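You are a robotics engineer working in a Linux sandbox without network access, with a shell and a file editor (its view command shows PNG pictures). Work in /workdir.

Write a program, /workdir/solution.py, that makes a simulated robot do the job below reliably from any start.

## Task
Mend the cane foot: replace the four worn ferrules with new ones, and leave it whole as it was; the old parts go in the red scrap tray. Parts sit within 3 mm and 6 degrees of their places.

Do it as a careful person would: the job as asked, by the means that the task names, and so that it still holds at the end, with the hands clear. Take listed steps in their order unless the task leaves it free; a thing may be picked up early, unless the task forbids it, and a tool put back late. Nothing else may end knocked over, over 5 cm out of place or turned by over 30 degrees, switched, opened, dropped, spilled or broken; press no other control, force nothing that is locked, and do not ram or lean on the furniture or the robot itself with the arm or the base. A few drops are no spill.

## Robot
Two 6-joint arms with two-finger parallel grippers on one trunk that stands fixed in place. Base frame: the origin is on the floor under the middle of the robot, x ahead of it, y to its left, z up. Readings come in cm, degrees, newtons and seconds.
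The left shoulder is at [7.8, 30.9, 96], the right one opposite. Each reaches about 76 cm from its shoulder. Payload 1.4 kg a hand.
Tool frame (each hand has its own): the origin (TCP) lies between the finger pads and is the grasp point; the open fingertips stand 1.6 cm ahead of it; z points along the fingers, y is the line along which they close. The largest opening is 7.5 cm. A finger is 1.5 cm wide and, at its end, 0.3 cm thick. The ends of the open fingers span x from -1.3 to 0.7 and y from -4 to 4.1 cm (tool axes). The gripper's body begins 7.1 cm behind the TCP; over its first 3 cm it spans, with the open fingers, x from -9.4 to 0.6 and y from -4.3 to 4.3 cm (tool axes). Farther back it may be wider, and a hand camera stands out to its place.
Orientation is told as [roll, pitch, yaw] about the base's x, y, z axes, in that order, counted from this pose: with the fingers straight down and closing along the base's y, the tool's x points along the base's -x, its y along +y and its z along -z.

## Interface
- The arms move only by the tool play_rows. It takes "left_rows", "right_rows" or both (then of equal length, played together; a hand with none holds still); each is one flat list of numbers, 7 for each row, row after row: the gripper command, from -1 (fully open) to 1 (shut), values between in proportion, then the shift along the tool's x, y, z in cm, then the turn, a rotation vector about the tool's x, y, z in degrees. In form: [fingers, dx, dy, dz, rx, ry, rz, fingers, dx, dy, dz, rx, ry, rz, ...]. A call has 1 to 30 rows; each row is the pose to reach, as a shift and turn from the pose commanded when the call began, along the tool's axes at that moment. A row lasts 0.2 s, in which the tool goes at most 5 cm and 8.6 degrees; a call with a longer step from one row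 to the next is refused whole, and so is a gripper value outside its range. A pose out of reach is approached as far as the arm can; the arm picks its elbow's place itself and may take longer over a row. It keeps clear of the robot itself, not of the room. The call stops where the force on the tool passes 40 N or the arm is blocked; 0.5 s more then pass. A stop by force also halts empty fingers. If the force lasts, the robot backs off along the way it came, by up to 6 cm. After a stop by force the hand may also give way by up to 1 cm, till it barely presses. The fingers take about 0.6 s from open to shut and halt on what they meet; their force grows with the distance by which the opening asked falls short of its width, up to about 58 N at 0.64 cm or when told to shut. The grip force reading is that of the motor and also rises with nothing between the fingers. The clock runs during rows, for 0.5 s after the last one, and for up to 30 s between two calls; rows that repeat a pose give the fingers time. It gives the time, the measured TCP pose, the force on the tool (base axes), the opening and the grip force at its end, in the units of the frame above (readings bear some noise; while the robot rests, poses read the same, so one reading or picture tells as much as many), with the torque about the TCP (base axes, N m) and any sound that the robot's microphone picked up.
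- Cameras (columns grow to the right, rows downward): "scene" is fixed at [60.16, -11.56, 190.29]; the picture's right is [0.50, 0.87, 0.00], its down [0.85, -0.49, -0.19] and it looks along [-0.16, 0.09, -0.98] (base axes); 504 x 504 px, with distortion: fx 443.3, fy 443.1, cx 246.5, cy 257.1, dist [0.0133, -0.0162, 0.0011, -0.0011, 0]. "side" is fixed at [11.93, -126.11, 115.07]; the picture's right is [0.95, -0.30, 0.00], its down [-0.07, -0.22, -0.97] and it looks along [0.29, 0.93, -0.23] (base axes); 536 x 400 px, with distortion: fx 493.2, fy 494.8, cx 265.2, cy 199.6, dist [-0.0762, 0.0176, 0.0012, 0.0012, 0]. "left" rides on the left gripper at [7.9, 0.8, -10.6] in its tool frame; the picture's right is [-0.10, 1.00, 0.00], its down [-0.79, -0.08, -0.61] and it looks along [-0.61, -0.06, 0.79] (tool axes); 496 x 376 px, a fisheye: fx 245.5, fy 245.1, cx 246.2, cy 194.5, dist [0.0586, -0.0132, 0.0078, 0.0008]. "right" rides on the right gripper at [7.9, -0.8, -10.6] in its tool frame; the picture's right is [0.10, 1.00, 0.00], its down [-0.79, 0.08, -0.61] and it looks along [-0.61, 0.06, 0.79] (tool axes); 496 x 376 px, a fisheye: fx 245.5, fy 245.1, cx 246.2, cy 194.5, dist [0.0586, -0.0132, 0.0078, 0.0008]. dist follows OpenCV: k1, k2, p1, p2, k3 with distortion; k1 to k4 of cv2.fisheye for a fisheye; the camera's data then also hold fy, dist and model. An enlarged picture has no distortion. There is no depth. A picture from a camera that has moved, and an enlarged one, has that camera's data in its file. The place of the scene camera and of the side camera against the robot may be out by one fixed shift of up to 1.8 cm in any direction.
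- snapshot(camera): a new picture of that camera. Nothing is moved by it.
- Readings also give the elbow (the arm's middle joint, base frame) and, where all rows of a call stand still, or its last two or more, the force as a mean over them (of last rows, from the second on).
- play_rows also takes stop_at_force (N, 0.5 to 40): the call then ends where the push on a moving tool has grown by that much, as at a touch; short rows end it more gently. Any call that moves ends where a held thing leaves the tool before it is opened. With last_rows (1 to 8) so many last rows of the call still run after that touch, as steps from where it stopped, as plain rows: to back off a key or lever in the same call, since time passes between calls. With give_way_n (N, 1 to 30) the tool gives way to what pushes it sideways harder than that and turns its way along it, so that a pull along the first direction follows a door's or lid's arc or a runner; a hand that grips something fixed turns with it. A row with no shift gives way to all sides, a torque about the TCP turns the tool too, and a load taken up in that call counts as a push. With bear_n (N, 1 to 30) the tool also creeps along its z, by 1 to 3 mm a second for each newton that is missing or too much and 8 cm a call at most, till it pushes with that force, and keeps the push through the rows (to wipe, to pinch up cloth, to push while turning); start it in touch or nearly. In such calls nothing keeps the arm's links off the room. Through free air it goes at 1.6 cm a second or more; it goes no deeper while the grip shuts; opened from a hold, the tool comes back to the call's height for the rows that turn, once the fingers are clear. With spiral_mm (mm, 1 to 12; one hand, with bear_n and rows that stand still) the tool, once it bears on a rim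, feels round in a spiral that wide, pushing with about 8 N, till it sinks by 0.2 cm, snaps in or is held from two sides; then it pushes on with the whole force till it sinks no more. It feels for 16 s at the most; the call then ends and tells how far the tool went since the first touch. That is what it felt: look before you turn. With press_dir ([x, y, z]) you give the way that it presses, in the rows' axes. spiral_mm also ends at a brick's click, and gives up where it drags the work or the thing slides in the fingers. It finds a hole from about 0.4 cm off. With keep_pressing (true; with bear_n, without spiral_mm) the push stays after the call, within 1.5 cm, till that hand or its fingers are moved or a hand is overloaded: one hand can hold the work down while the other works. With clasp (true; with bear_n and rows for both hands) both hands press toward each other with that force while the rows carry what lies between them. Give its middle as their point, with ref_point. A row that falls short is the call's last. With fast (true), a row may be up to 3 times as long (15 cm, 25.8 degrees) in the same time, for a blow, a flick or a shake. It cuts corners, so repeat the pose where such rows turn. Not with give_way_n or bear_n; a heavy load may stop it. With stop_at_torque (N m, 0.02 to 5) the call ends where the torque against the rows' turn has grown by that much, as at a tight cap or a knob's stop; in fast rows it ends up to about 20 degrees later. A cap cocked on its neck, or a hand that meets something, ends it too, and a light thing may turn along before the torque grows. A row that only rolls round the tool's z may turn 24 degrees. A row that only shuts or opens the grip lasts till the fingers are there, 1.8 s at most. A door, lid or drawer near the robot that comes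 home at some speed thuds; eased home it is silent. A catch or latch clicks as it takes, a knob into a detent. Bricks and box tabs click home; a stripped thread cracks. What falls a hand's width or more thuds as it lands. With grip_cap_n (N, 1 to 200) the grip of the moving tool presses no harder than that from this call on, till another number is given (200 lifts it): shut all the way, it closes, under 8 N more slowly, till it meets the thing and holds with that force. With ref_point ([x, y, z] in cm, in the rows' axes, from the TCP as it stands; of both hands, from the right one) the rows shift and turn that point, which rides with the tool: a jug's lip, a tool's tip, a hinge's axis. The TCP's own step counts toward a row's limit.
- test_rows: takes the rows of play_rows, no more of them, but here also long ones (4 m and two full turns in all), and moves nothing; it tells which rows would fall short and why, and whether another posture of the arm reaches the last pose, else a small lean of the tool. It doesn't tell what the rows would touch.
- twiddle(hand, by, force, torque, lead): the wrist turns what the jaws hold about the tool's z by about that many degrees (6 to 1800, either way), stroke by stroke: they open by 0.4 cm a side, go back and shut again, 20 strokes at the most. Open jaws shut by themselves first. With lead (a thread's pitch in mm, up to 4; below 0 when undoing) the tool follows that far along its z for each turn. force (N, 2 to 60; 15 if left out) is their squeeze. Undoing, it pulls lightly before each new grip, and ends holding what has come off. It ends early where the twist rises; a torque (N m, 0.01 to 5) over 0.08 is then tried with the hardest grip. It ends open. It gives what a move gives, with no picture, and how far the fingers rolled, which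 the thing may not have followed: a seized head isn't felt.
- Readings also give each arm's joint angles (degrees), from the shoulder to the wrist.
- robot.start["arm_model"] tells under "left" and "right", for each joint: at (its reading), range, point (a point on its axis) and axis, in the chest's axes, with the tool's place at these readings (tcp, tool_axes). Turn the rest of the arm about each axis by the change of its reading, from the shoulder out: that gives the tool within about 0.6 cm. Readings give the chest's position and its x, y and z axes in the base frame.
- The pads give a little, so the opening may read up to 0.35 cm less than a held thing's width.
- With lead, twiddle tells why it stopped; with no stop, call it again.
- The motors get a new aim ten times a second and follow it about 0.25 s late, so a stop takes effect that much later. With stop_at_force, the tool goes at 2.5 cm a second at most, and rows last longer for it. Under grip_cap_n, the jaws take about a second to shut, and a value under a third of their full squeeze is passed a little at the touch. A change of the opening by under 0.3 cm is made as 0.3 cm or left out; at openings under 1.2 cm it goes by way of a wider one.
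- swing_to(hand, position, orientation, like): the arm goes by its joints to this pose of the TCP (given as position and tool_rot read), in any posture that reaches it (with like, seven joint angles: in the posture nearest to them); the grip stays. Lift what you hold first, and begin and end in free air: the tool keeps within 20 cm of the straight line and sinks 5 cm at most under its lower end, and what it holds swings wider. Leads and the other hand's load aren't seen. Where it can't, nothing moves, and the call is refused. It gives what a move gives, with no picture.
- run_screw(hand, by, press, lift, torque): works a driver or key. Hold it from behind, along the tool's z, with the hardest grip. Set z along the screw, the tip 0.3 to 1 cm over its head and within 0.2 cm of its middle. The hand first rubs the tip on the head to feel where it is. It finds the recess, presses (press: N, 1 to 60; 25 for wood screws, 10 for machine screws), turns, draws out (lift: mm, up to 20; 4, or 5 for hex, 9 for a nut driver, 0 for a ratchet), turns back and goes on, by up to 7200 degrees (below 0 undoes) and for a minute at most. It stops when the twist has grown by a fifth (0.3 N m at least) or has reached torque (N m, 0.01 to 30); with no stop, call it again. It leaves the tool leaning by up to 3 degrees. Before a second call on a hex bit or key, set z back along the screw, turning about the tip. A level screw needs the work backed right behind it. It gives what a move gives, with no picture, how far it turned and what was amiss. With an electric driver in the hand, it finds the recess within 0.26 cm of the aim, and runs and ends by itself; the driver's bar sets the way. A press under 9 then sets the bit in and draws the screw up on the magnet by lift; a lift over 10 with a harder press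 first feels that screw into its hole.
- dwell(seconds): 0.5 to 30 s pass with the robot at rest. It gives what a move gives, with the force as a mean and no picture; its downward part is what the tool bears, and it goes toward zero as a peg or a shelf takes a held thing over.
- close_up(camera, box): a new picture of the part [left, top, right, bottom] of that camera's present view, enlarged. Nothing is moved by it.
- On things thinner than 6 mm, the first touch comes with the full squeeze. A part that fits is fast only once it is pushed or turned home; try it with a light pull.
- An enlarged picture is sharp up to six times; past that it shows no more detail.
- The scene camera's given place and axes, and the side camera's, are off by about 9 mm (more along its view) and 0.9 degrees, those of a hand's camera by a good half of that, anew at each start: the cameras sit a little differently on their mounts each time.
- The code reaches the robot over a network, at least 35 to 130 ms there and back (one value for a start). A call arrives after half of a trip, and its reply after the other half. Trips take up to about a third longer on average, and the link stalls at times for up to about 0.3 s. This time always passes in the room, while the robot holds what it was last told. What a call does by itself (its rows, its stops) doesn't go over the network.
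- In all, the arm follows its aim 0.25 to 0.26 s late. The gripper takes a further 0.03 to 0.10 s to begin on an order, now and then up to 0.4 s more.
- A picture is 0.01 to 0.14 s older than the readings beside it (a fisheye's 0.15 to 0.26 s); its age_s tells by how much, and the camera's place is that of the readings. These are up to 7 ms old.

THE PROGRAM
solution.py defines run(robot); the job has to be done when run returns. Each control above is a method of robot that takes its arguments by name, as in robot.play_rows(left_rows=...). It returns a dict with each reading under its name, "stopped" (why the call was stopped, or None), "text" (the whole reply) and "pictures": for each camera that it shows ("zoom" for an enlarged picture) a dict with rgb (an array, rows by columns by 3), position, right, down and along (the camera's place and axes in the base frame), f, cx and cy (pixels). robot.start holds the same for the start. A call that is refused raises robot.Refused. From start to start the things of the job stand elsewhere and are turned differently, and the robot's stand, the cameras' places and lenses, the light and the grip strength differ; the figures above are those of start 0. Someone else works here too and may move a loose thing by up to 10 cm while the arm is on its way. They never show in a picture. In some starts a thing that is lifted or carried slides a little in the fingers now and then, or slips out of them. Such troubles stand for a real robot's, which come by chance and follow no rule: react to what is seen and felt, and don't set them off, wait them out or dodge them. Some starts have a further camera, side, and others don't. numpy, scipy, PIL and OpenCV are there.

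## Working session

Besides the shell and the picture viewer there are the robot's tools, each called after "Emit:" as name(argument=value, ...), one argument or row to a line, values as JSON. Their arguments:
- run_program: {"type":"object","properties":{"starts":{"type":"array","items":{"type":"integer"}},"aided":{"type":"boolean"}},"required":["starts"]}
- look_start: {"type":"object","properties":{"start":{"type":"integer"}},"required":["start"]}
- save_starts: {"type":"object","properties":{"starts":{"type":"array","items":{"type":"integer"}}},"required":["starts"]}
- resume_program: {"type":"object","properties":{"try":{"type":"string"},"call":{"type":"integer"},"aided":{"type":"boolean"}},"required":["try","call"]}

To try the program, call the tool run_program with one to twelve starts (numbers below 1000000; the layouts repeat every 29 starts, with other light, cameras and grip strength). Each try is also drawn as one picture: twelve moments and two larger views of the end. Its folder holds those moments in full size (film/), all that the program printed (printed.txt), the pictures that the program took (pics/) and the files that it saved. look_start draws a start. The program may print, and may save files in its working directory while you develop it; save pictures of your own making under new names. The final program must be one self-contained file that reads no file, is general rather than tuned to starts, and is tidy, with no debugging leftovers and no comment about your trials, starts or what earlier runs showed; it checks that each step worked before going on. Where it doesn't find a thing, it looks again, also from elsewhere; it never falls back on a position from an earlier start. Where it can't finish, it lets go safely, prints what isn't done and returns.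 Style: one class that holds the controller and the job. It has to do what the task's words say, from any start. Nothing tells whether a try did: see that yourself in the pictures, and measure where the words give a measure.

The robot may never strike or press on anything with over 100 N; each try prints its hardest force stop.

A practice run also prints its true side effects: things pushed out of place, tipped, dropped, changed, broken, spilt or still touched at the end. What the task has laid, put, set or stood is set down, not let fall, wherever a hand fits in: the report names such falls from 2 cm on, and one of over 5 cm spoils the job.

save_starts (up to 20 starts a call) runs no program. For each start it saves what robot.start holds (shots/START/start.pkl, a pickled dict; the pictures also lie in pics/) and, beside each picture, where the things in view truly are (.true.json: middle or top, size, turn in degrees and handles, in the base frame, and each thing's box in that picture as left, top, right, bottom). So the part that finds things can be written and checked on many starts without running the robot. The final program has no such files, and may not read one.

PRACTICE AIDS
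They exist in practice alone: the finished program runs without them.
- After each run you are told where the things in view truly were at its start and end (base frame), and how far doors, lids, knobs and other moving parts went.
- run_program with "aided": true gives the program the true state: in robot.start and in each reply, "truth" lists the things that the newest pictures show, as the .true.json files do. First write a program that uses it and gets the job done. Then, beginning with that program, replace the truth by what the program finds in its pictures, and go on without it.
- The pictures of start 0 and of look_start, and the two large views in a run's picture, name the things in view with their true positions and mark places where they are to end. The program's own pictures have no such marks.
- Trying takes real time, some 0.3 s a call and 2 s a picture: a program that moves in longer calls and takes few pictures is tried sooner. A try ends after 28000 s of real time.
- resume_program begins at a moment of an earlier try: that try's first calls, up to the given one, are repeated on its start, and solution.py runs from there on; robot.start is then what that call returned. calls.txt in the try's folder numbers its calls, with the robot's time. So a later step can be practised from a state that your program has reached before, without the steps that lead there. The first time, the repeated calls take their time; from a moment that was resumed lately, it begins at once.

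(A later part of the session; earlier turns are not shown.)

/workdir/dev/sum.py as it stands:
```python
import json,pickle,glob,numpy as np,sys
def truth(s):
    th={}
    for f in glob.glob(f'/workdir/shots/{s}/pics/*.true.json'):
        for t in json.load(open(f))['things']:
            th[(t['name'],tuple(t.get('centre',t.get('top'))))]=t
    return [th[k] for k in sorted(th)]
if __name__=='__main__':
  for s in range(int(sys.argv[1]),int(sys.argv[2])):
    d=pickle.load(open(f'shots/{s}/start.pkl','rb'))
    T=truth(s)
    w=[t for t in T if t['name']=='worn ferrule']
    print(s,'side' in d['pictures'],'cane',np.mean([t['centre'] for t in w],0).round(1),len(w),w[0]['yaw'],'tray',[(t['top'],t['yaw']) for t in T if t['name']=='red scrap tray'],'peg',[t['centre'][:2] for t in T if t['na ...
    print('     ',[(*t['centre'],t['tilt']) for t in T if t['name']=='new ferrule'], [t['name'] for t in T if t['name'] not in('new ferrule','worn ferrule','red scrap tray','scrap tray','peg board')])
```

```bash
cd /workdir && sed -n 300,550p src/e_job.py
```

```text
    def in_tray(self, ferrule):
        return self.tray is not None and bool(
            np.all(np.abs((ferrule.pos - self.tray.pos) @ turn(self.tray.yaw * UP))[:2] < TRAY_HALF - 0.5))

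    def survey(self):
        """Finds the tray, what each leg wears, and all ferrules that are not on a leg or in a hand."""
        found = []
        for k, view in enumerate(chain(self.scene_views(), self.hand_views())):
            if k == 0 or (self.tray is None and view.camera == "scene"):
                self.map_table(view)
                self.inspect_legs()
            self.add_ferrules(view, found)
            if self.tray is not None and not self.unaccounted(found):
                break
        hidden = [old for old in self.loose if old.worn and self.in_tray(old) and not nearby(old.pos, found, 2.8)]
        self.loose, self.survey_due = found + hidden[:max(self.scrapped - sum(map(self.in_tray, found)), 0)], False

    def unaccounted(self, loose):
        """How many of the eight ferrules are neither among these nor on a leg, in a hand or in the tray."""
        held = [arm.hold for arm in self.arms if arm.hold]
        new = sum(not thing.worn for thing in loose + held) + sum(leg.state in ("loose", "done") for leg in self.legs)
        worn = sum(thing.worn for thing in loose + held) + sum(leg.state == "worn" for leg in self.legs)
        worn += max(self.scrapped - sum(thing.worn and self.in_tray(thing) for thing in loose), 0)
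        return max(4 - new, 0) + max(4 - worn, 0)

    def inspect_legs(self):
        view = self.look("scene", self.cane.pos + FOOT_HEIGHT * UP, 13)
        for leg in self.legs:
            if sample(view.hidden, project(view, leg.pos[None]))[0] < 0.5:
                wears = leg_wears(view, leg.pos + 2 * UP)
                if wears != "new":
                    leg.state = wears
                elif leg.state != "done":
                    leg.state = "loose"

    def add_ferrules(self, view, found):
        """Takes a closer look at each spot that may be a loose ferrule."""
        spots = rubber_spots(plan_of(view, self.table + 1.5)) * np.sqrt(self.work_area())
        spots *= plan_of(view, self.table + 1.5, view.hidden) < 0.5
        zoom = None
        for x, y, strength in peaks(spots, 24, 2.5):
            spot = np.array([x, y, self.table + 1.5])
            if strength < (0.16 if self.unaccounted(found) else 0.35):
                break
            if self.on_cane(view, spot) or nearby(spot, found, 2.2) or nearby(spot, self.missed, 2.2) > 1:
                continue
            if zoom is None or not in_picture(zoom, project(zoom, spot + 3.5 * heading(np.arange(6)))).all():
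                zoom = self.look(view.camera, spot, 9)
            fit = fit_loose(zoom, spot, [0.5, 0.5, 0.4], "grey")
            pos = self.at_rest(zoom, fit)
            if fit.score > 0.72 and not nearby(pos, found, 2.2):
                found.append(Record(pos=pos, axis=fit.axis, worn=looks_worn(zoom, fit)))

    def on_cane(self, view, spot):
        """Whether what shows at this spot is a part of the cane foot or its clamp."""
        ray = np.linspace(spot, spot + (view.pos - spot) * FOOT_HEIGHT / (view.pos - spot)[2], 12)
        return any(distance_to(part, ray).min() < 0 for part in self.cane_blocks())

    def at_rest(self, view, ferrule):
        """The place on a ferrule's line of sight at which it rests on the table or the peg board."""
        ends = ferrule.pos + np.outer([-1.6, 1.6], ferrule.axis)
        inside = np.abs((ends - self.board.pos) @ turn(self.board.yaw * UP))[:, :2].max(axis=1) < BOARD_HALF - 0.4
        height = self.table + resting_height(ferrule.axis) + BOARD_HEIGHT * inside.all()
        return on_level(view, project(view, ferrule.pos), height)

    def sight_on_leg(self, pos, spread, shade):
        view = self.look(self.fitter.name, pos, 2.8 + 2 * np.max(spread))
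        return fit_outline(view, FERRULE_OUTLINE, pos, [np.eye(3)], spread, rad([2.5, 2.5, 0.01]), shade)

    # ------------------------------------------------------------ what is in the way

    def cane_blocks(self, without=()):
        blocks = [block(self.cane.pos + 2 * UP, [6.2, 6.2, 2.2], self.cane.rot)]
        for leg in self.legs:
            bend = np.r_[leg.pos[:2], self.table + 5.6]
            blocks.append(bar(self.cane.pos + 4.6 * UP, bend, 1.0))
            if not any(leg is other for other in without):
                blocks.append(bar(bend + 2 * UP, leg.pos + UP, 1.7))
        return blocks

    def room(self, without=()):
        """Everything that a hand has to keep clear of, but for the things it is after."""
        blocks = [block(self.chest + [3, 0, -7], [11, 38, 3]), bar(self.chest - 60 * UP, self.chest + 70 * UP, 8)]
        if self.cane:
            blocks += self.cane_blocks(without)
        if self.tray:
            rot = turn(self.tray.yaw * UP)
            for side in ([1, 0], [-1, 0], [0, 1], [0, -1]):
                middle = self.tray.pos + rot @ np.r_[side * TRAY_HALF, TRAY_HEIGHT / 2]
                blocks.append(block(middle, np.r_[np.abs(side[::-1]) * TRAY_HALF, TRAY_HEIGHT / 2], rot))
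        if self.board:
            rot = turn(self.board.yaw * UP)
            blocks.append(block(self.board.pos, [BOARD_HALF, BOARD_HALF, BOARD_HEIGHT], rot, soft=True))
            blocks += [block(self.board.pos + rot @ peg, [0, 0, 2.1], rounding=0.8, soft=True) for peg in PEG_PLACES]
        blocks += [bar(other.pos - 0.8 * other.axis, other.pos + other.axis, 1.6, soft=True)
                   for other in self.loose if not any(other is thing for thing in without)]
        return Record(table=self.table, paper=self.paper, blocks=blocks)

    # ------------------------------------------------------------ taking the worn ferrules off

    def leg_grasp(self, leg):
        """The tool's pose and hold for a ferrule on a leg: nearly upright, where the arm is stiffest along the leg."""
        slopes = rad(np.arange(0, 46, 3))
        holds = [hold_across(slope, pinch=np.array([-0.4, 0, 0.2])) for slope in slopes]
        costs, pos, rot = best_poses(self.room([leg]), self.fitter, holds, leg.pos[None], UP[None], rises=(0, 3, 6))
        best = int(np.argmin(costs[:, 0] + 12 * (slopes - rad(12)) ** 2))
        if not np.isfinite(costs[best, 0]):
            raise RuntimeError("a leg is out of reach")
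        return pos[best, 0], rot[best, 0], holds[best]

    def take_hold(self, arm, hold, seen, rot, force):
        """Goes down round a ferrule that the hand camera has just seen, and shuts the fingers on it."""
        pos = seen.pos - rot @ hold.pos
        arm.opening = hold.width + 1.6
        self.move(arm, pos, rot, pace=0.5)
        if np.linalg.norm(self.pose(arm)[0] - pos) > 0.3:
            self.move(arm, pos, rot, touch=True)
        self.grip(arm, 0, force)
        if self.width(arm) > hold.width + 0.1:
            self.grip(arm, 0, force)
        if not hold.width - 1.3 < self.width(arm) < hold.width + 0.3:
            raise RuntimeError(f"the {arm.name} hand shut on {self.width(arm):.1f} cm, which is no ferrule")

    def pull_off(self, leg):
        arm = self.fitter
        pos, rot, hold = self.leg_grasp(leg)
        arm.opening = FULL_OPENING
        self.hover(arm, pos, rot, without=[leg])
        seen = self.sight_on_leg(leg.pos, 0.8, "grey")
        if seen.score < 0.45:
            raise RuntimeError("a worn ferrule is not to be seen on its leg")
        leg.seat = seen.pos
        self.take_hold(arm, hold, seen, turn_between(UP, seen.axis) @ rot, FIRM_GRIP)
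        (start, rot), joints = self.pose(arm), arm.joints
        for force in (24, 32, 40):
            self.bear(arm, joints, force)
            if self.pose(arm)[0][2] - start[2] > 2:
                break
        else:
            self.bear(arm, joints, 0)
            raise RuntimeError("a worn ferrule doesn't come off")
        self.check_hold(arm)
        leg.state, hold.worn = "bare", True
        arm.hold = hold
        self.move(arm, start + max(6, self.pose(arm)[0][2] - start[2]) * UP, rot, pace=0.6, touch=True)

    def scrap(self, arm):
        """Sets the worn ferrule in the hand down on a free part of the tray's floor."""
        if self.tray is None:
            raise RuntimeError("the scrap tray is not to be seen")
        for attempt in range(5):
            pos, rot = self.tray_pose(arm)
            self.hover(arm, pos, rot, 6)
            view = self.look(arm.name)
            tray = fit_tray(view, self.table, self.tray.pos, 3.5, self.tray.yaw + rad(np.arange(-30, 31, 3)))
            if tray.share < 0.4:
                raise RuntimeError("the scrap tray is no longer where it stood")
            spot = (pos + rot @ arm.hold.pos) * [1, 1, 0] + self.table * UP
            around = project(view, spot + 1.5 * heading(np.arange(12) * np.pi / 6))
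            seen = in_picture(view, around) & (sample(view.hidden, around) < 0.5)
            if np.linalg.norm(tray.pos - self.tray.pos) > 2.5 + 0.5 * attempt:
                self.tray_is_at(tray)
            elif np.sum(seen & (sample(redness(view.rgb), around) < 0.1)) > 6 + attempt:
                self.loose.append(Record(pos=spot + 1.6 * UP, axis=UP, worn=True))
            else:
                self.set_down(arm, pos, rot)
                self.scrapped += 1
                return
        raise RuntimeError("no free place in the scrap tray")

    def tray_pose(self, arm):
        x, y, way, tilt = grid(np.linspace(-6.5, 6.5, 8), np.linspace(-4, 4, 5), rad(np.arange(-180, 180, 15)),
                               rad(np.arange(0, 61, 10)))
        rot = tool_rotation(way, tilt)
        axes = rot @ arm.hold.axis
        places = self.tray.pos + np.c_[x, y, 0.4 + resting_height(axes)] @ turn(self.tray.yaw * UP).T
        pos = places - rot @ arm.hold.pos
        costs = pose_costs(self.room(), arm, pos, rot, arm.hold.width + 1.0, rises=(0, 3, 6))
        costs += np.linalg.norm(rot - self.pose(arm)[1], axis=(1, 2)) + 0.02 * np.linalg.norm(pos - self.pose(arm)[0], axis=1)
        for other in self.loose:
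            costs += 2 * np.maximum(5 - np.linalg.norm(places - other.pos, axis=1), 0) ** 2
        best = int(np.argmin(costs))
        if not np.isfinite(costs[best]):
            raise RuntimeError("the scrap tray is out of reach")
        return pos[best], rot[best]

    def set_down(self, arm, pos, rot):
        hold = arm.hold
        self.move(arm, pos - 0.2 * UP, rot, pace=0.5, touch=True)
        self.check_hold(arm)
        self.grip(arm, hold.width + 1.0)
        arm.hold = None
        self.loose.append(Record(pos=pos + rot @ hold.pos, axis=rot @ hold.axis, worn=hold.worn))
        self.lift(arm, 6)

    def check_hold(self, arm):
        if self.width(arm) < 1.5:
            raise RuntimeError(f"a ferrule has slipped out of the {arm.name} hand")

    # ------------------------------------------------------------ bringing the new ferrules

    def fitting_poses(self, leg, holds):
        """For each hold: the cost and the tool's pose for putting a ferrule on a leg with both in side view."""
        room = self.room([leg])
        for other in self.legs:
            if other is not leg:
                in_line = leg.pos + 14 * unit(leg.pos - other.pos)
                room.blocks.append(bar(in_line - 3 * UP, in_line + 6 * UP, 1.0, soft=True))
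        costs, pos, rot = best_poses(room, self.fitter, holds, leg.pos[None], UP[None], rises=(0, 3, 5.5))
        tilts = np.arcsin(-rot[:, 0, 2, 0])
        usable = np.array([abs(hold.axis[1]) < 0.3 and abs((hold.pos - PINCH) @ hold.axis + HEAD) < 1.1 for hold in holds])
        return np.where(usable & (tilts > rad(38)), costs[:, 0], np.inf), pos[:, 0], rot[:, 0]

    def way_stations(self, leg, ferrule):
        """Free places to lay a ferrule down, each with an axis and the cost of getting it from there onto the leg."""
        room = self.room([ferrule])
        spots = np.dstack([PLAN_XY, np.full(PLAN_XY.shape[:2], self.table + 1.4)])[::10, ::10].reshape(-1, 3)
        space = np.min([distance_to(obstacle, spots) for obstacle in room.blocks]
                       + [plan_value(self.tabletop, spots), -plan_value(self.paper, spots)], axis=0)
        reach = np.linalg.norm((spots - self.fitter.base)[:, :2], axis=1)
        spot_costs = (0.15 * np.maximum(8 - space, 0) ** 2 + 0.03 * np.linalg.norm(spots - leg.pos, axis=1)
                      + 0.03 * np.min([np.linalg.norm(spots - origin, axis=1) for origin in self.origins(ferrule)], axis=0))
        spot_costs[(space < 4) | (reach > 54)] = np.inf
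        chosen = [k for k in np.argsort(spot_costs)[:45] if np.isfinite(spot_costs[k])]
        fit_costs = self.fitting_poses(leg, HOLDS)[0]
        ready = np.flatnonzero(np.isfinite(fit_costs))
        if not chosen or not len(ready):
            raise RuntimeError("no room to lay a ferrule down")
        spot, way = grid(chosen, rad(np.arange(0, 360, 20)))
        axes = ferrule_axis(way, LYING)
        onward = best_poses(room, self.fitter, [HOLDS[k] for k in ready], spots[spot], axes, rises=(0, HOVER))[0]
        onward = np.min(onward + fit_costs[ready, None], axis=0) + spot_costs[spot]
        good = [k for k in np.argsort(onward)[:60] if np.isfinite(onward[k])]
        # Failing those, any way down at a roomy place makes the next pick easy.
        easy = spot_costs + 0.05 * np.maximum(np.abs(reach - 38) - 6, 0) ** 2
        any_spot, any_way, tilt = grid(np.argsort(easy)[:4], rad(np.arange(0, 360, 30)), rad([82, 100, 115]))
        axes = np.vstack([axes[good], ferrule_axis(any_way, tilt)])
        places = np.c_[spots[np.r_[spot[good], any_spot], :2], self.table + resting_height(axes)]
        return places, axes, np.r_[onward[good], 8 + easy[any_spot] + 4 * (tilt - LYING)]

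    def origins(self, ferrule):
        return [ferrule.pos] if ferrule else [self.pose(arm)[0] for arm in self.arms if arm.hold]

    def plan_pick(self, ferrule, leg):
        """The arm, hold and tool rotation for a loose ferrule that make the rest of its way the easiest."""
        room, options, stations = self.room([ferrule]), [], None
        for arm in sorted(self.arms, key=lambda arm: arm is not self.fitter):
            costs, _, rot = best_poses(room, arm, HOLDS, ferrule.pos[None], ferrule.axis[None])
            costs = costs[:, 0] + [hold.cost for hold in HOLDS]
            possible = np.flatnonzero(costs < costs.min() + 6)
```

```bash
cd /workdir && cat src/c_scene.py && cat dev/mock.py
```

```text
from b_arm import *


# ---------------------------------------------------------------- finding things on the table

LEG_PLACES = np.array([[-6.0, -8.5, 0], [-6, 8.5, 0], [6, 8.5, 0], [6, -8.5, 0]])
TRAY_HALF, TRAY_HEIGHT = np.array([10.0, 7.5]), 3.5
BOARD_HALF, BOARD_HEIGHT = 6.25, 1.2
PEG_PLACES = np.array([[-3.0, -3, 0], [-3, 3, 0], [3, 3, 0], [3, -3, 0]])
CELL = 1 / 3                                # of the plan, a picture of the work area from straight above
PLAN_CORNER = np.array([-15.0, -100.0])
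PLAN_XY = PLAN_CORNER + CELL * np.dstack(np.mgrid[:330, :600])


def plan_of(view, height, image=None):
    points = np.dstack([PLAN_XY, np.full(PLAN_XY.shape[:2], height)])
    return sample(view.rgb if image is None else image, project(view, points))


def plan_value(plan, points):
    return sample(plan.astype(np.float32), (np.asarray(points)[..., :2] - PLAN_CORNER)[..., ::-1] / CELL)


def ring_mean(plan, inner, outer):
    radius = np.hypot(*np.mgrid[-12:13, -12:13]) * CELL
    ring = ((radius >= inner) & (radius <= outer)).astype(np.float32)
    return cv2.filter2D(plan.astype(np.float32), -1, ring / ring.sum())


def peaks(plan, count, apart):
    """The highest points of a plan, no two closer than apart, as x, y and value."""
    plan, found = plan.copy(), []
    for _ in range(count):
        row, column = np.unravel_index(np.argmax(plan), plan.shape)
        found.append([*PLAN_XY[row, column], plan[row, column]])
        cv2.circle(plan, (int(column), int(row)), int(apart / CELL), -9.0, -1)
    return np.array(found)


def redness(rgb):
    """Above 0.25 on the tray, near zero on grey, below zero on wood."""
    logs = np.log(rgb.astype(np.float32) + 10)
    return logs[..., 0] - 2 * logs[..., 1] + logs[..., 2]


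def depth_inside(mask):
    """How far each place of a plan lies inside a region; below zero outside it."""
    mask = mask.astype(np.uint8)
    inside, outside = (np.minimum(cv2.distanceTransform(m, cv2.DIST_L2, 5), 999) for m in (mask, 1 - mask))
    return CELL * (inside - outside)


def largest_region(mask):
    count, labels, stats, _ = cv2.connectedComponentsWithStats(mask.astype(np.uint8))
    return labels == 1 + np.argmax(stats[1:, cv2.CC_STAT_AREA]) if count > 1 else labels > 0


def filled_hull(mask):
    filled = np.zeros(mask.shape, np.uint8)
    if mask.any():
        cv2.fillConvexPoly(filled, cv2.convexHull(cv2.findNonZero(mask.astype(np.uint8))), 1)
    return filled > 0


def table_regions(view, table):
    """How deep each place lies inside the table's top, and inside the leaflet that stands on it."""
    plan = plan_of(view, table)
    light, warmth = np.moveaxis(tones(plan), 2, 0)
    wood = (warmth > 0.55) & (redness(plan) < -0.05)
    lit = np.percentile(light[wood], 80)
    wood = ring_mean(wood & (light > lit - 0.5), 0, 2) > 0.95
    top = depth_inside(filled_hull(wood & largest_region(depth_inside(wood) > -10))) > -1.5
    pale = (warmth < 0.5) & (light > lit - 0.3) & (plan_of(view, table, view.hidden) < 0.5)
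    printed = ring_mean(pale, 0, 3) * ring_mean(pale & (light > ring_mean(light, 0, 1) + 0.08), 0, 4)
    paper = filled_hull(largest_region(ring_mean(pale & top & (ring_mean(printed > 0.04, 0, 4) > 0.1), 0, 1) > 0.7))
    return depth_inside(top), depth_inside(paper)


def rubber_spots(plan):
    """How much each place looks like a ferrule: a dull or dark patch among warm or bright tones."""
    light, warmth = np.moveaxis(tones(plan), 2, 0)
    darker, duller = (ring_mean(tone, 2.3, 3.3) - ring_mean(tone, 0, 1.2) for tone in (light, np.minimum(warmth, 0.9)))
    contrast = duller + 0.25 * np.minimum(darker, 1) + 2 * np.minimum(darker + 0.1, 0)
    ground = ring_mean((warmth > 0.55) | (light > np.percentile(light, 90)), 2.3, 4)
    return contrast * np.minimum(ground / 0.7, 1) * (ring_mean(plan.any(axis=2), 0, 2) > 0.99)


def looks_worn(view, ferrule):
    """Worn ferrules are grey, hardly darker than the table; new ones are black."""
    ways = heading(rad(np.arange(0, 360, 15)))
    light = tones(view.rgb)[..., 0]
    own, around = (sample(light, project(view, ferrule.pos + reach * ways)) for reach in (0.8, 2.8))
    return bool(np.median(own) - np.percentile(around, 60) > -0.5)


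def leg_wears(view, top):
    """What a picture from above shows at the top of a leg: "new" or "worn" rubber, or "bare" metal."""
    pixels = project(view, top + np.concatenate([reach * heading(rad(np.arange(0, 360, 30))) for reach in (0.4, 0.8, 1.2)]))
    light, warmth = sample(cv2.blur(tones(view.rgb), (3, 3)), pixels).T
    if np.percentile(warmth, 85) > 0.55:
        return "bare"
    return "worn" if np.median(light) > np.percentile(tones(view.rgb)[..., 0], 75) - 0.55 else "new"


def shifted(plan, offset):
    """The plan's values at an offset from each place."""
    return cv2.warpAffine(plan, np.c_[np.eye(2), -offset[1::-1] / CELL], plan.shape[::-1])


def guess_cane(view, height):
    """The tops of four worn ferrules on the corners of the foot's rectangle, and how clear the faintest is.

    A worn top is a colourless bull's-eye: a bright dot, a dark ring and a pale rim."""
    plan = plan_of(view, height)
    light, warmth = np.moveaxis(tones(plan), 2, 0)
    ways = heading(rad(np.arange(0, 360, 45)))
    ring = np.array([shifted(light, 0.8 * way) for way in ways])
    rim = np.array([shifted(light, 1.25 * way) for way in ways])
    eyes = np.minimum(light - ring.max(axis=0), 0.15) + np.minimum(np.sort(rim - ring, axis=0)[2], 0.05)
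    eyes -= np.maximum(ring_mean(warmth, 0, 1.3) - 0.5, 0) + np.maximum(ring.std(axis=0) - 0.06, 0)
    tops = peaks(eyes, 30, 2.5)[:, :2] @ [1, 1j]
    first, second = (ends[:, None] for ends in grid(tops, tops))
    shape = LEG_PLACES @ [1, 1j, 0]
    stretch = (first - second) / 2 / shape[0]
    corners = (first + second) / 2 + stretch * shape
    corners = np.dstack([corners.real, corners.imag, np.full(corners.shape, height)])
    clearness = plan_value(cv2.dilate(eyes, np.ones((3, 3))), corners)
    score = np.where(np.abs(np.abs(stretch[:, 0]) - 1) < 0.18, clearness.min(axis=1) + clearness.mean(axis=1), -9)
    best = int(np.argmax(score))
    return view.pos + (corners[best] - view.pos) / np.abs(stretch[best]), float(clearness[best].min())


def fit_tray(view, table, middle, spread, yaws):
    """The tray's middle and yaw whose silhouette best covers the red in a picture, and the share of it seen red."""
    around = np.arange(-21, 21.1, 0.75)
    pixels = project(view, np.r_[middle[:2], table + TRAY_HEIGHT] + np.c_[tuple(grid(around, around, [0]))])
    pixels = pixels[in_picture(view, pixels) & (sample(view.hidden, pixels) < 0.5)]
    if len(pixels) < 20:
        return Record(pos=middle, yaw=yaws[0], share=0.0)
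    colours = sample(cv2.blur(view.rgb, (3, 3)), pixels)[None]
    red, warmth = redness(colours)[0], tones(colours)[0, :, 1]
    evidence = np.clip((red - 0.18) / 0.15, -1, 1) * np.where(red > 0.18, 1, np.clip((warmth - 0.4) / 0.2, 0, 1))
    levels = [((on_level(view, pixels, table + height) @ [1, 1j, 0]).astype(np.complex64), TRAY_HALF - inset)
              for height, inset in ((TRAY_HEIGHT, 0.0), (0.5, 0.7))]
    rng = np.random.default_rng(0)
    tried = np.c_[middle[:2] + spread * rng.normal(size=(1500, 2)), rng.choice(yaws, 1500)]
    for width in (1.0, 0.5, 0.25, 0.1, 0.0):
        inside = False
        for places, half in levels:
            local = (places - (tried[:, :2] @ [1, 1j])[:, None]) * np.exp(-1j * tried[:, 2:])
            inside = inside | (np.abs(local.real) < half[0]) & (np.abs(local.imag) < half[1])
        order = np.argsort(1.5 * np.linalg.norm(tried[:, :2] - middle[:2], axis=1) - inside @ evidence)
        share = np.sum(evidence[inside[order[0]]] > 0.5) / max(inside[order[0]].sum(), 60)
        tried = np.repeat(tried[order[:15]], 15, axis=0) + width * rng.normal(size=(225, 3)) * [1, 1, 0.1]
    return Record(pos=np.r_[tried[0, :2], table], yaw=tried[0, 2], share=float(share))


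def find_board(view, table):
    """The peg board is wood on wood: it is told by its straight rim and its four pegs."""
    plan = plan_of(view, table + BOARD_HEIGHT)
    light, warmth = np.moveaxis(tones(plan), 2, 0)
    wood = cv2.erode(((warmth > 0.6) & (redness(plan) < 0.1)).astype(np.float32), np.ones((3, 3)))
    smooth = cv2.GaussianBlur(light, (0, 0), 0.7)
    slope = np.dstack([cv2.Sobel(smooth, -1, 0, 1), cv2.Sobel(smooth, -1, 1, 0)]) / 8
    knobs = np.minimum(ring_mean(np.minimum(np.linalg.norm(slope, axis=2), 0.08) * wood, 0.3, 1.0), 0.04)
    offsets = CELL * np.dstack(np.mgrid[-32:33, -32:33]) @ [1, 1j]
    best = Record(score=-1.0)
    for yaw in rad(np.arange(0, 90, 4)):
        local, score = offsets * np.exp(-1j * yaw), 0
        for across, along, normal in ((local.real, local.imag, yaw), (local.imag, local.real, yaw + np.pi / 2)):
            edge = np.abs(slope @ heading(normal)[:2]) - np.abs(slope @ heading(normal + np.pi / 2)[:2])
            rim = (np.abs(np.abs(across) - BOARD_HALF - 0.1) < 0.35) & (np.abs(along) < BOARD_HALF)
            score = score + cv2.filter2D((np.clip(edge, -0.04, 0.04) * wood).astype(np.float32), -1, rim / rim.sum())
        pegs = np.min([shifted(knobs, turn(yaw * UP) @ peg) for peg in PEG_PLACES], axis=0)
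        x, y, value = peaks(score + pegs, 1, 1)[0]
        if value > best.score:
            best = Record(pos=np.array([x, y, table]), yaw=yaw, score=value)
    return best
import sys,pickle,time,importlib.util,os,io,contextlib
os.environ['OMP_NUM_THREADS']=os.environ['OPENBLAS_NUM_THREADS']='1'
sys.path.insert(0,'/workdir/src');sys.path.insert(0,'/workdir/dev')
from e_job import *
from sum import truth
cv2.setNumThreads(1)
ANG=np.linspace(0,2*np.pi,32,endpoint=False)
def ringpts(rings): return np.concatenate([r*heading(ANG)+s*UP for r,s in rings])
def boxpts(c,h,R=np.eye(3)): return np.asarray(c)+np.c_[tuple(grid(*[[-x,x] for x in h]))]@R.T
class Mock:
    mock=1
    class Refused(Exception): pass
    def __init__(s,n,seed=0,trouble=0):
        s.rng=g=np.random.default_rng(n*100+seed);s.trouble=trouble
        d=pickle.load(open(f'/workdir/shots/{n%29}/start.pkl','rb'));T=truth(n%29);s.d=d;s.t=0;s.notes=[]
        W=[t for t in T if t['name']=='worn ferrule'];s.legs=np.array([t['centre'] for t in W],float);s.cane=s.legs.mean(0)*[1,1,0]+74*UP;s.cyaw=rad(W[0]['yaw']+90)
        s.f=[Record(pos=p.copy(),axis=UP.copy(),worn=True,leg=k,fast=True,by=None) for k,p in enumerate(s.legs)]
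        for t in T:
            if t['name']=='new ferrule': s.f.append(Record(pos=np.array(t['centre'],float),axis=ferrule_axis(g.uniform(0,6.3),rad(t['tilt'])),worn=False,leg=None,fast=False,by=None))
        t=[t for t in T if t['name']=='red scrap tray'][0];s.tray=np.r_[t['top'][:2],74.];s.tyaw=rad(t['yaw']+90)
        B=[t for t in T if t['name']=='peg board'];s.board=np.r_[B[0]['centre'][:2] if B else (60.5,33),74.];s.byaw=rad(B[0]['yaw']) if B else 0.
        s.arm={}
        for h in HANDS:
            a=arm_geometry(d,h);a.q=inverse(a,*read_pose(d,h))[0];a.cmd=read_pose(d,h);a.w=7.49;a.held=None;a.F=np.zeros(3)
            a.fr=FRICTION*g.uniform(.7,1.4,6);a.sag=rad(.25)*g.normal(size=6);a.off=rad([.3,.5,.5,1,1,1.5])*g.normal(size=6)
            v=view_of(d['pictures'][h]);p,R=a.cmd;a.mount=((v.pos-p)@R,R.T@v.rot);a.tm=(a.mount[0]+.3*g.normal(size=3),turn(rad(.4)*g.normal(size=3))@a.mount[1]);s.arm[h]=a
        v=view_of(d['pictures']['scene']);s.sc=(v.pos+g.normal(size=3)*1.1,turn(rad(.5)*g.normal(size=3))@v.rot)
        s.start={**d,'pictures':{c:s.pic(c) for c in('scene','left','right')}};s.mingap=(9,)
    def true(s,a,q=None): return forward(a,(a.q if q is None else q)+a.off)
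    def pic(s,c,box=None):
        P=dict(s.d['pictures'][c]);v=view_of(P)
        if c=='scene': v.pos,v.rot=s.sc
        else:
            a=s.arm[c];p,R=forward(a,a.q);G=R@a.mount[1];P.update(position=p+R@a.mount[0],right=G[:,0],down=G[:,1],along=G[:,2])
            p,R=s.true(a);v.pos,v.rot=p+R@a.tm[0],R@a.tm[1]
        H,W=v.rgb.shape[:2]
        if box is not None:
            z=Record(**vars(v));z.pos=np.zeros(3);z.rot=np.eye(3);xy=on_level(z,np.array([box[:2],box[2:]],float),1.)[:,:2]
            f=W/np.abs(xy[1]-xy[0]).max();cc=W/2-f*xy.mean(0);v.f=np.array([f,f]);v.c=cc;v.model=None;H=W
            P.update(f=f,cx=cc[0],cy=cc[1]);[P.pop(k,0) for k in('fy','dist','model')]
        S=2;im=np.zeros((H*S,W*S,3),np.uint8);im[:]=(85,52,28)
        def hull(pts,col):
            pts=np.asarray(pts,float);l=(pts-v.pos)@v.rot;pts=pts[l[:,2]>.25*np.linalg.norm(l,axis=1)]
            if len(pts)>2: cv2.fillConvexPoly(im,cv2.convexHull((((project(v,pts)+.5)*S-.5)*8).clip(-2e5,2e5).astype(np.int32)),col,cv2.LINE_8,3)
        R=turn(s.cyaw*UP);o=s.cane+R@[-10.5,23,0] if abs(s.cyaw)<.1 else s.cane+R@[-10.5,23,0]
        if abs(s.cyaw)<.1: o[1]=-18 if s.cane[1]<-40 else -1
        for x in np.arange(2.5,60,5):
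            for y in np.arange(-57.5,60,5): hull(boxpts(o+R@[x,y,0],[2.55,2.55,0],R),(215,155,92))
        c0=o+R@[41,10,0];hull(boxpts(c0,[8,20,0],R),(230,215,195))
        for x in(-5,-2,1,4):
            for y in range(-17,18,3): hull(c0+R@[x,y,0]+ringpts([(.5,0)]),(50,45,40))
        Rb=turn(s.byaw*UP);hull(boxpts(s.board,[6.5,6.5,0],Rb),(140,95,50));hull(boxpts(s.board+1.2*UP,[6.25,6.25,0],Rb),(190,130,72))
        Rt=turn(s.tyaw*UP);hull(boxpts(s.tray+1.75*UP,[10,7.5,1.75],Rt),(205,72,52))
        items=[(s.board+Rb@p+2*UP,s.board+Rb@p+ringpts([(.65,1.2),(.65,2.6)]),(140,95,50)) for p in PEG_PLACES]
        hull(boxpts(s.cane+1.9*UP,[3.7,5.2,1.9],R),(70,62,58))
        for L in s.legs:
            e=np.r_[L[:2],79.6];F=frame_along(unit(e-s.cane-4.6*UP));hull(np.vstack([q+ringpts([(.8,0)])@F.T for q in(e,s.cane+4.6*UP)]),(110,62,28))
        for k,L in enumerate(s.legs):
            far=L+unit(L-v.pos)*.5
            items+=[(far,L+ringpts([(.8,-4.8),(.8,.8)]),(95,52,24)),(L+unit(L-v.pos)*.49,L+ringpts([(.72,.8)]),(175,110,55))]
        for f in s.f:
            F=frame_along(f.axis);col=(150,135,120) if f.worn else (45,42,42)
            items+=[(f.pos,f.pos+ringpts(r)@F.T,col) for r in FERRULE]
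            if f.worn and (v.pos-f.pos)@f.axis>2: items+=[(f.pos,f.pos+ringpts([(r,2)])@F.T,c_) for r,c_ in((1.45,(185,168,150)),(.95,(135,120,105)),(.42,(235,220,200)))]
        for h,a in s.arm.items():
            p,R=s.true(a);fg=np.vstack([FINGER_EDGE,[[.7,0,-3.8]]])+[0,a.w/2,0]
            if h==c: items+=[(p+(.6*R[:,2] if a.held else -3*R[:,2])-R[:,0],p+(fg*[1,k,1])@R.T,(30,26,24)) for k in(1,-1)]+[(v.pos,p+boxpts([-4.4,0,-7],[5,5.5,3])@R.T,(30,26,24))]
            elif c=='scene':
                cs,rs=arm_balls(a,a.q+a.off,a.w);items+=[(x,x+ringpts([(r*.8,0)]),(70,68,66)) for x,r in zip(cs,rs)]
        for _,pts,col in sorted(items,key=lambda i:-np.linalg.norm(i[0]-v.pos)): hull(pts,col)
        im=cv2.GaussianBlur(cv2.resize(im,(W,H),interpolation=cv2.INTER_AREA),(0,0),.6)
        P['rgb']=np.clip(im+s.rng.normal(size=im.shape)*2,0,255).astype(np.uint8)
        if os.environ.get('PICS'): s.npic=getattr(s,'npic',0)+1;cv2.imwrite(f'/tmp/mock_{s.npic:03d}.png',P['rgb'][...,::-1])
        return P
    def snapshot(s,camera): return {'pictures':{camera:s.pic(camera)}}
    def close_up(s,camera,box): return {'pictures':{'zoom':s.pic(camera,box)}}
    def drop(s,f,scatter=0):
        f.by=None
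        if f.leg is not None:
            f.pos=np.r_[s.legs[f.leg][:2],84.4 if f.fast else min(f.pos[2],84.9)];f.axis=UP.copy();return
        z=f.pos[2]-resting_height(f.axis)-74
        if z>2 or z<-.8: s.notes.append(f'fall {z:.1f}')
        f.pos=f.pos+np.r_[s.rng.normal(size=2)*scatter,0]
        if abs(f.axis[2])<.8 or scatter: f.axis=ferrule_axis(np.arctan2(f.axis[1],f.axis[0])+s.rng.normal()*(.05+scatter),rad(82))
        else: f.axis=UP*np.sign(f.axis[2])
        if scatter:
            f.pos[0]=max(f.pos[0],41) if abs(s.cyaw)<.1 else f.pos[0]
            while np.linalg.norm((f.pos-s.cane)[:2])<14: f.pos[:2]+=unit((f.pos-s.cane)[:2]+[2,0])
        f.pos[2]=74+resting_height(f.axis)
    def play_rows(s,grip_cap_n=None,**k):
        (h,rows),=k.items();h=h[:-5];a=s.arm[h];rows=np.array(rows).reshape(-1,7);p0,R0=a.cmd;stopped=None;assert len(rows)<=30
        st=np.diff(np.vstack([np.zeros(7),rows]),axis=0);Rr=turn(rad(np.vstack([np.zeros(3),rows[:,4:]])))
        if np.linalg.norm(st[:,1:4],axis=1).max()>5 or np.degrees(np.linalg.norm(turn_vector(Rr[1:]@Rr[:-1].transpose(0,2,1)),axis=1)).max()>8.6: raise s.Refused('row too long')
        for r in rows:
            s.t+=.2;a.cmd=(p0+R0@r[1:4],R0@turn(rad(r[4:])));qc,m=inverse(a,*a.cmd)
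            if m<-rad(2.5): s.notes.append(f'limit {np.degrees(m):.0f}')
            free=getattr(a,'free',a.q);want=qc-a.sag;new=np.clip(free,want-a.fr,want+a.fr);new=new+(np.abs(new-free)>1e-4)*rad(.1)*s.rng.normal(size=6);a.free=new;a.q=new;a.F=np.zeros(3)
            p,R=s.true(a);f=a.held
            if f:
                pos,ax=p+R@f.rel[0],R@f.rel[1];fix=np.zeros(3)
                if f.leg is None:
                    for i,L in enumerate(s.legs):
                        m_=pos-2*ax;e=np.linalg.norm((m_-L)[:2])
                        if e<1.8 and m_[2]<85.2:
                            if e<.2 and f.pos[2]-2>84.9-.6 and not f.worn: f.leg=i
                            elif not f.worn: fix[2]=85.2-m_[2];s.notes.append(f'rim {e:.2f}')
                if f.leg is not None:
                    L=s.legs[f.leg];dz=pos[2]-84.4
                    if f.fast and dz>2: f.fast=False
                    if dz<-2.5 and not f.fast: f.fast=True;s.heard='heard: snap'
                    z=84.4 if f.fast else max(pos[2],84.9)
                    if z>87.2: f.leg=None
                    else: fix=np.r_[L[:2],z]-pos
                if fix.any(): a.q=inverse(a,p+fix,R)[0]-a.off;a.F=fix*10
                f.pos,f.axis=pos+fix,ax
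                if s.trouble and f.leg is None and s.rng.random()<.006: s.notes.append('SLIP');s.drop(f,3);a.held=None;a.w=0.;stopped='the thing left the tool';break
            w=(1-r[0])*3.75
            if a.held:
                if w>a.w+.3: s.drop(a.held);a.held=None;a.w=w
            else:
                if w<a.w:
                    for f in s.f:
                        l=(f.pos-p)@R;ax=f.axis@R;end=abs(ax[1])>.7;wd=3.85 if end else 3.04
                        along=np.clip(-(l-PINCH)@ax,-1.6,1.6);c=l+(0 if end else along*ax)-PINCH
                        if w<wd and abs(c[1])<1.5 and np.hypot(c[0],c[2])<1.3:
                            s.notes.append(f'g{c.round(1).tolist()}s{along:.1f}') if np.abs(c).max()>.7 else 0
                            ax=np.array([0,np.sign(ax[1]),0.]) if end else unit(ax*[1,0,1]);f.rel=(l*[1,0,1],ax);f.by=h;a.held=f;w=wd;break
                a.w=w
            if s.trouble and not getattr(s,'moved',0):
                for f in s.f:
                    if not f.worn and f.leg is None and not f.by and np.linalg.norm(f.pos-p)<14 and s.rng.random()<.2: s.moved=1;s.drop(f,4);s.notes.append('MOVED');break
            blocks=[block(s.cane+2*UP,[4,5.5,2],turn(s.cyaw*UP))]+[bar(L-4*UP,L+(1 if any(f.leg==i for f in s.f) else 0)*UP,1.5 if any(f.leg==i for f in s.f) else .8) for i,L in enumerate(s.legs)]
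            cs,rs=arm_balls(a,a.q+a.off,a.w);rs=rs-.06*np.maximum(np.linalg.norm(cs-p,axis=1)-2,0).clip(0,15)
            far=np.linalg.norm(cs-p,axis=1)>4.5
            gp=min([((distance_to(b,cs)-rs)[far].min(),'cane') for b in blocks]+[((cs[:,2]-rs).min()-74,'table')])
            s.mingap=min(s.mingap,(round(float(gp[0]),2),gp[1],round(s.t)))
        s.t+=.6;out={'stopped':stopped,'t':s.t,'text':s.__dict__.pop('heard','')}
        for h,a in s.arm.items():
            p,R=forward(a,a.q);out.update({h+'_position':p.round(2).tolist(),h+'_tool_rot':Rotation.from_matrix(R@FINGERS_DOWN).as_euler('xyz',degrees=True).round(1).tolist(),h+'_gripper_width':round(a.w,2),h+'_force':a.F.round(1).tolist()})
        return out
if __name__=='__main__':
    trouble=int(os.environ.get('TROUBLE',0));seed=int(os.environ.get('SEED',0))
    for n in map(int,sys.argv[1:]):
        sp=importlib.util.spec_from_file_location('sol','/workdir/solution.py');m=importlib.util.module_from_spec(sp);sp.loader.exec_module(m)
        r=Mock(n,seed,trouble);t0=time.time();buf=io.StringIO()
        with contextlib.redirect_stdout(buf): m.run(r)
        txt=buf.getvalue();open(f'/tmp/mock_{n}.txt','w').write(txt)
        Rt=turn(r.tyaw*UP)
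        print(n,'fitted',sum(f.fast and not f.worn for f in r.f),'scrap',sum(f.worn and (np.abs((f.pos-r.tray)@Rt)[:2]<TRAY_HALF-1.5).all() for f in r.f),'t %.0f'%r.t,'wall %.0f'%(time.time()-t0),'relays',txt.count('lay_down'),'gap',r.mingap,r.notes[:9],[l[9:] for l in txt.split('\n') if l.startswith('Trouble')][:4],txt.strip().split('\n')[-2] if 'Traceback' not in txt else txt[-600:],flush=True)
```

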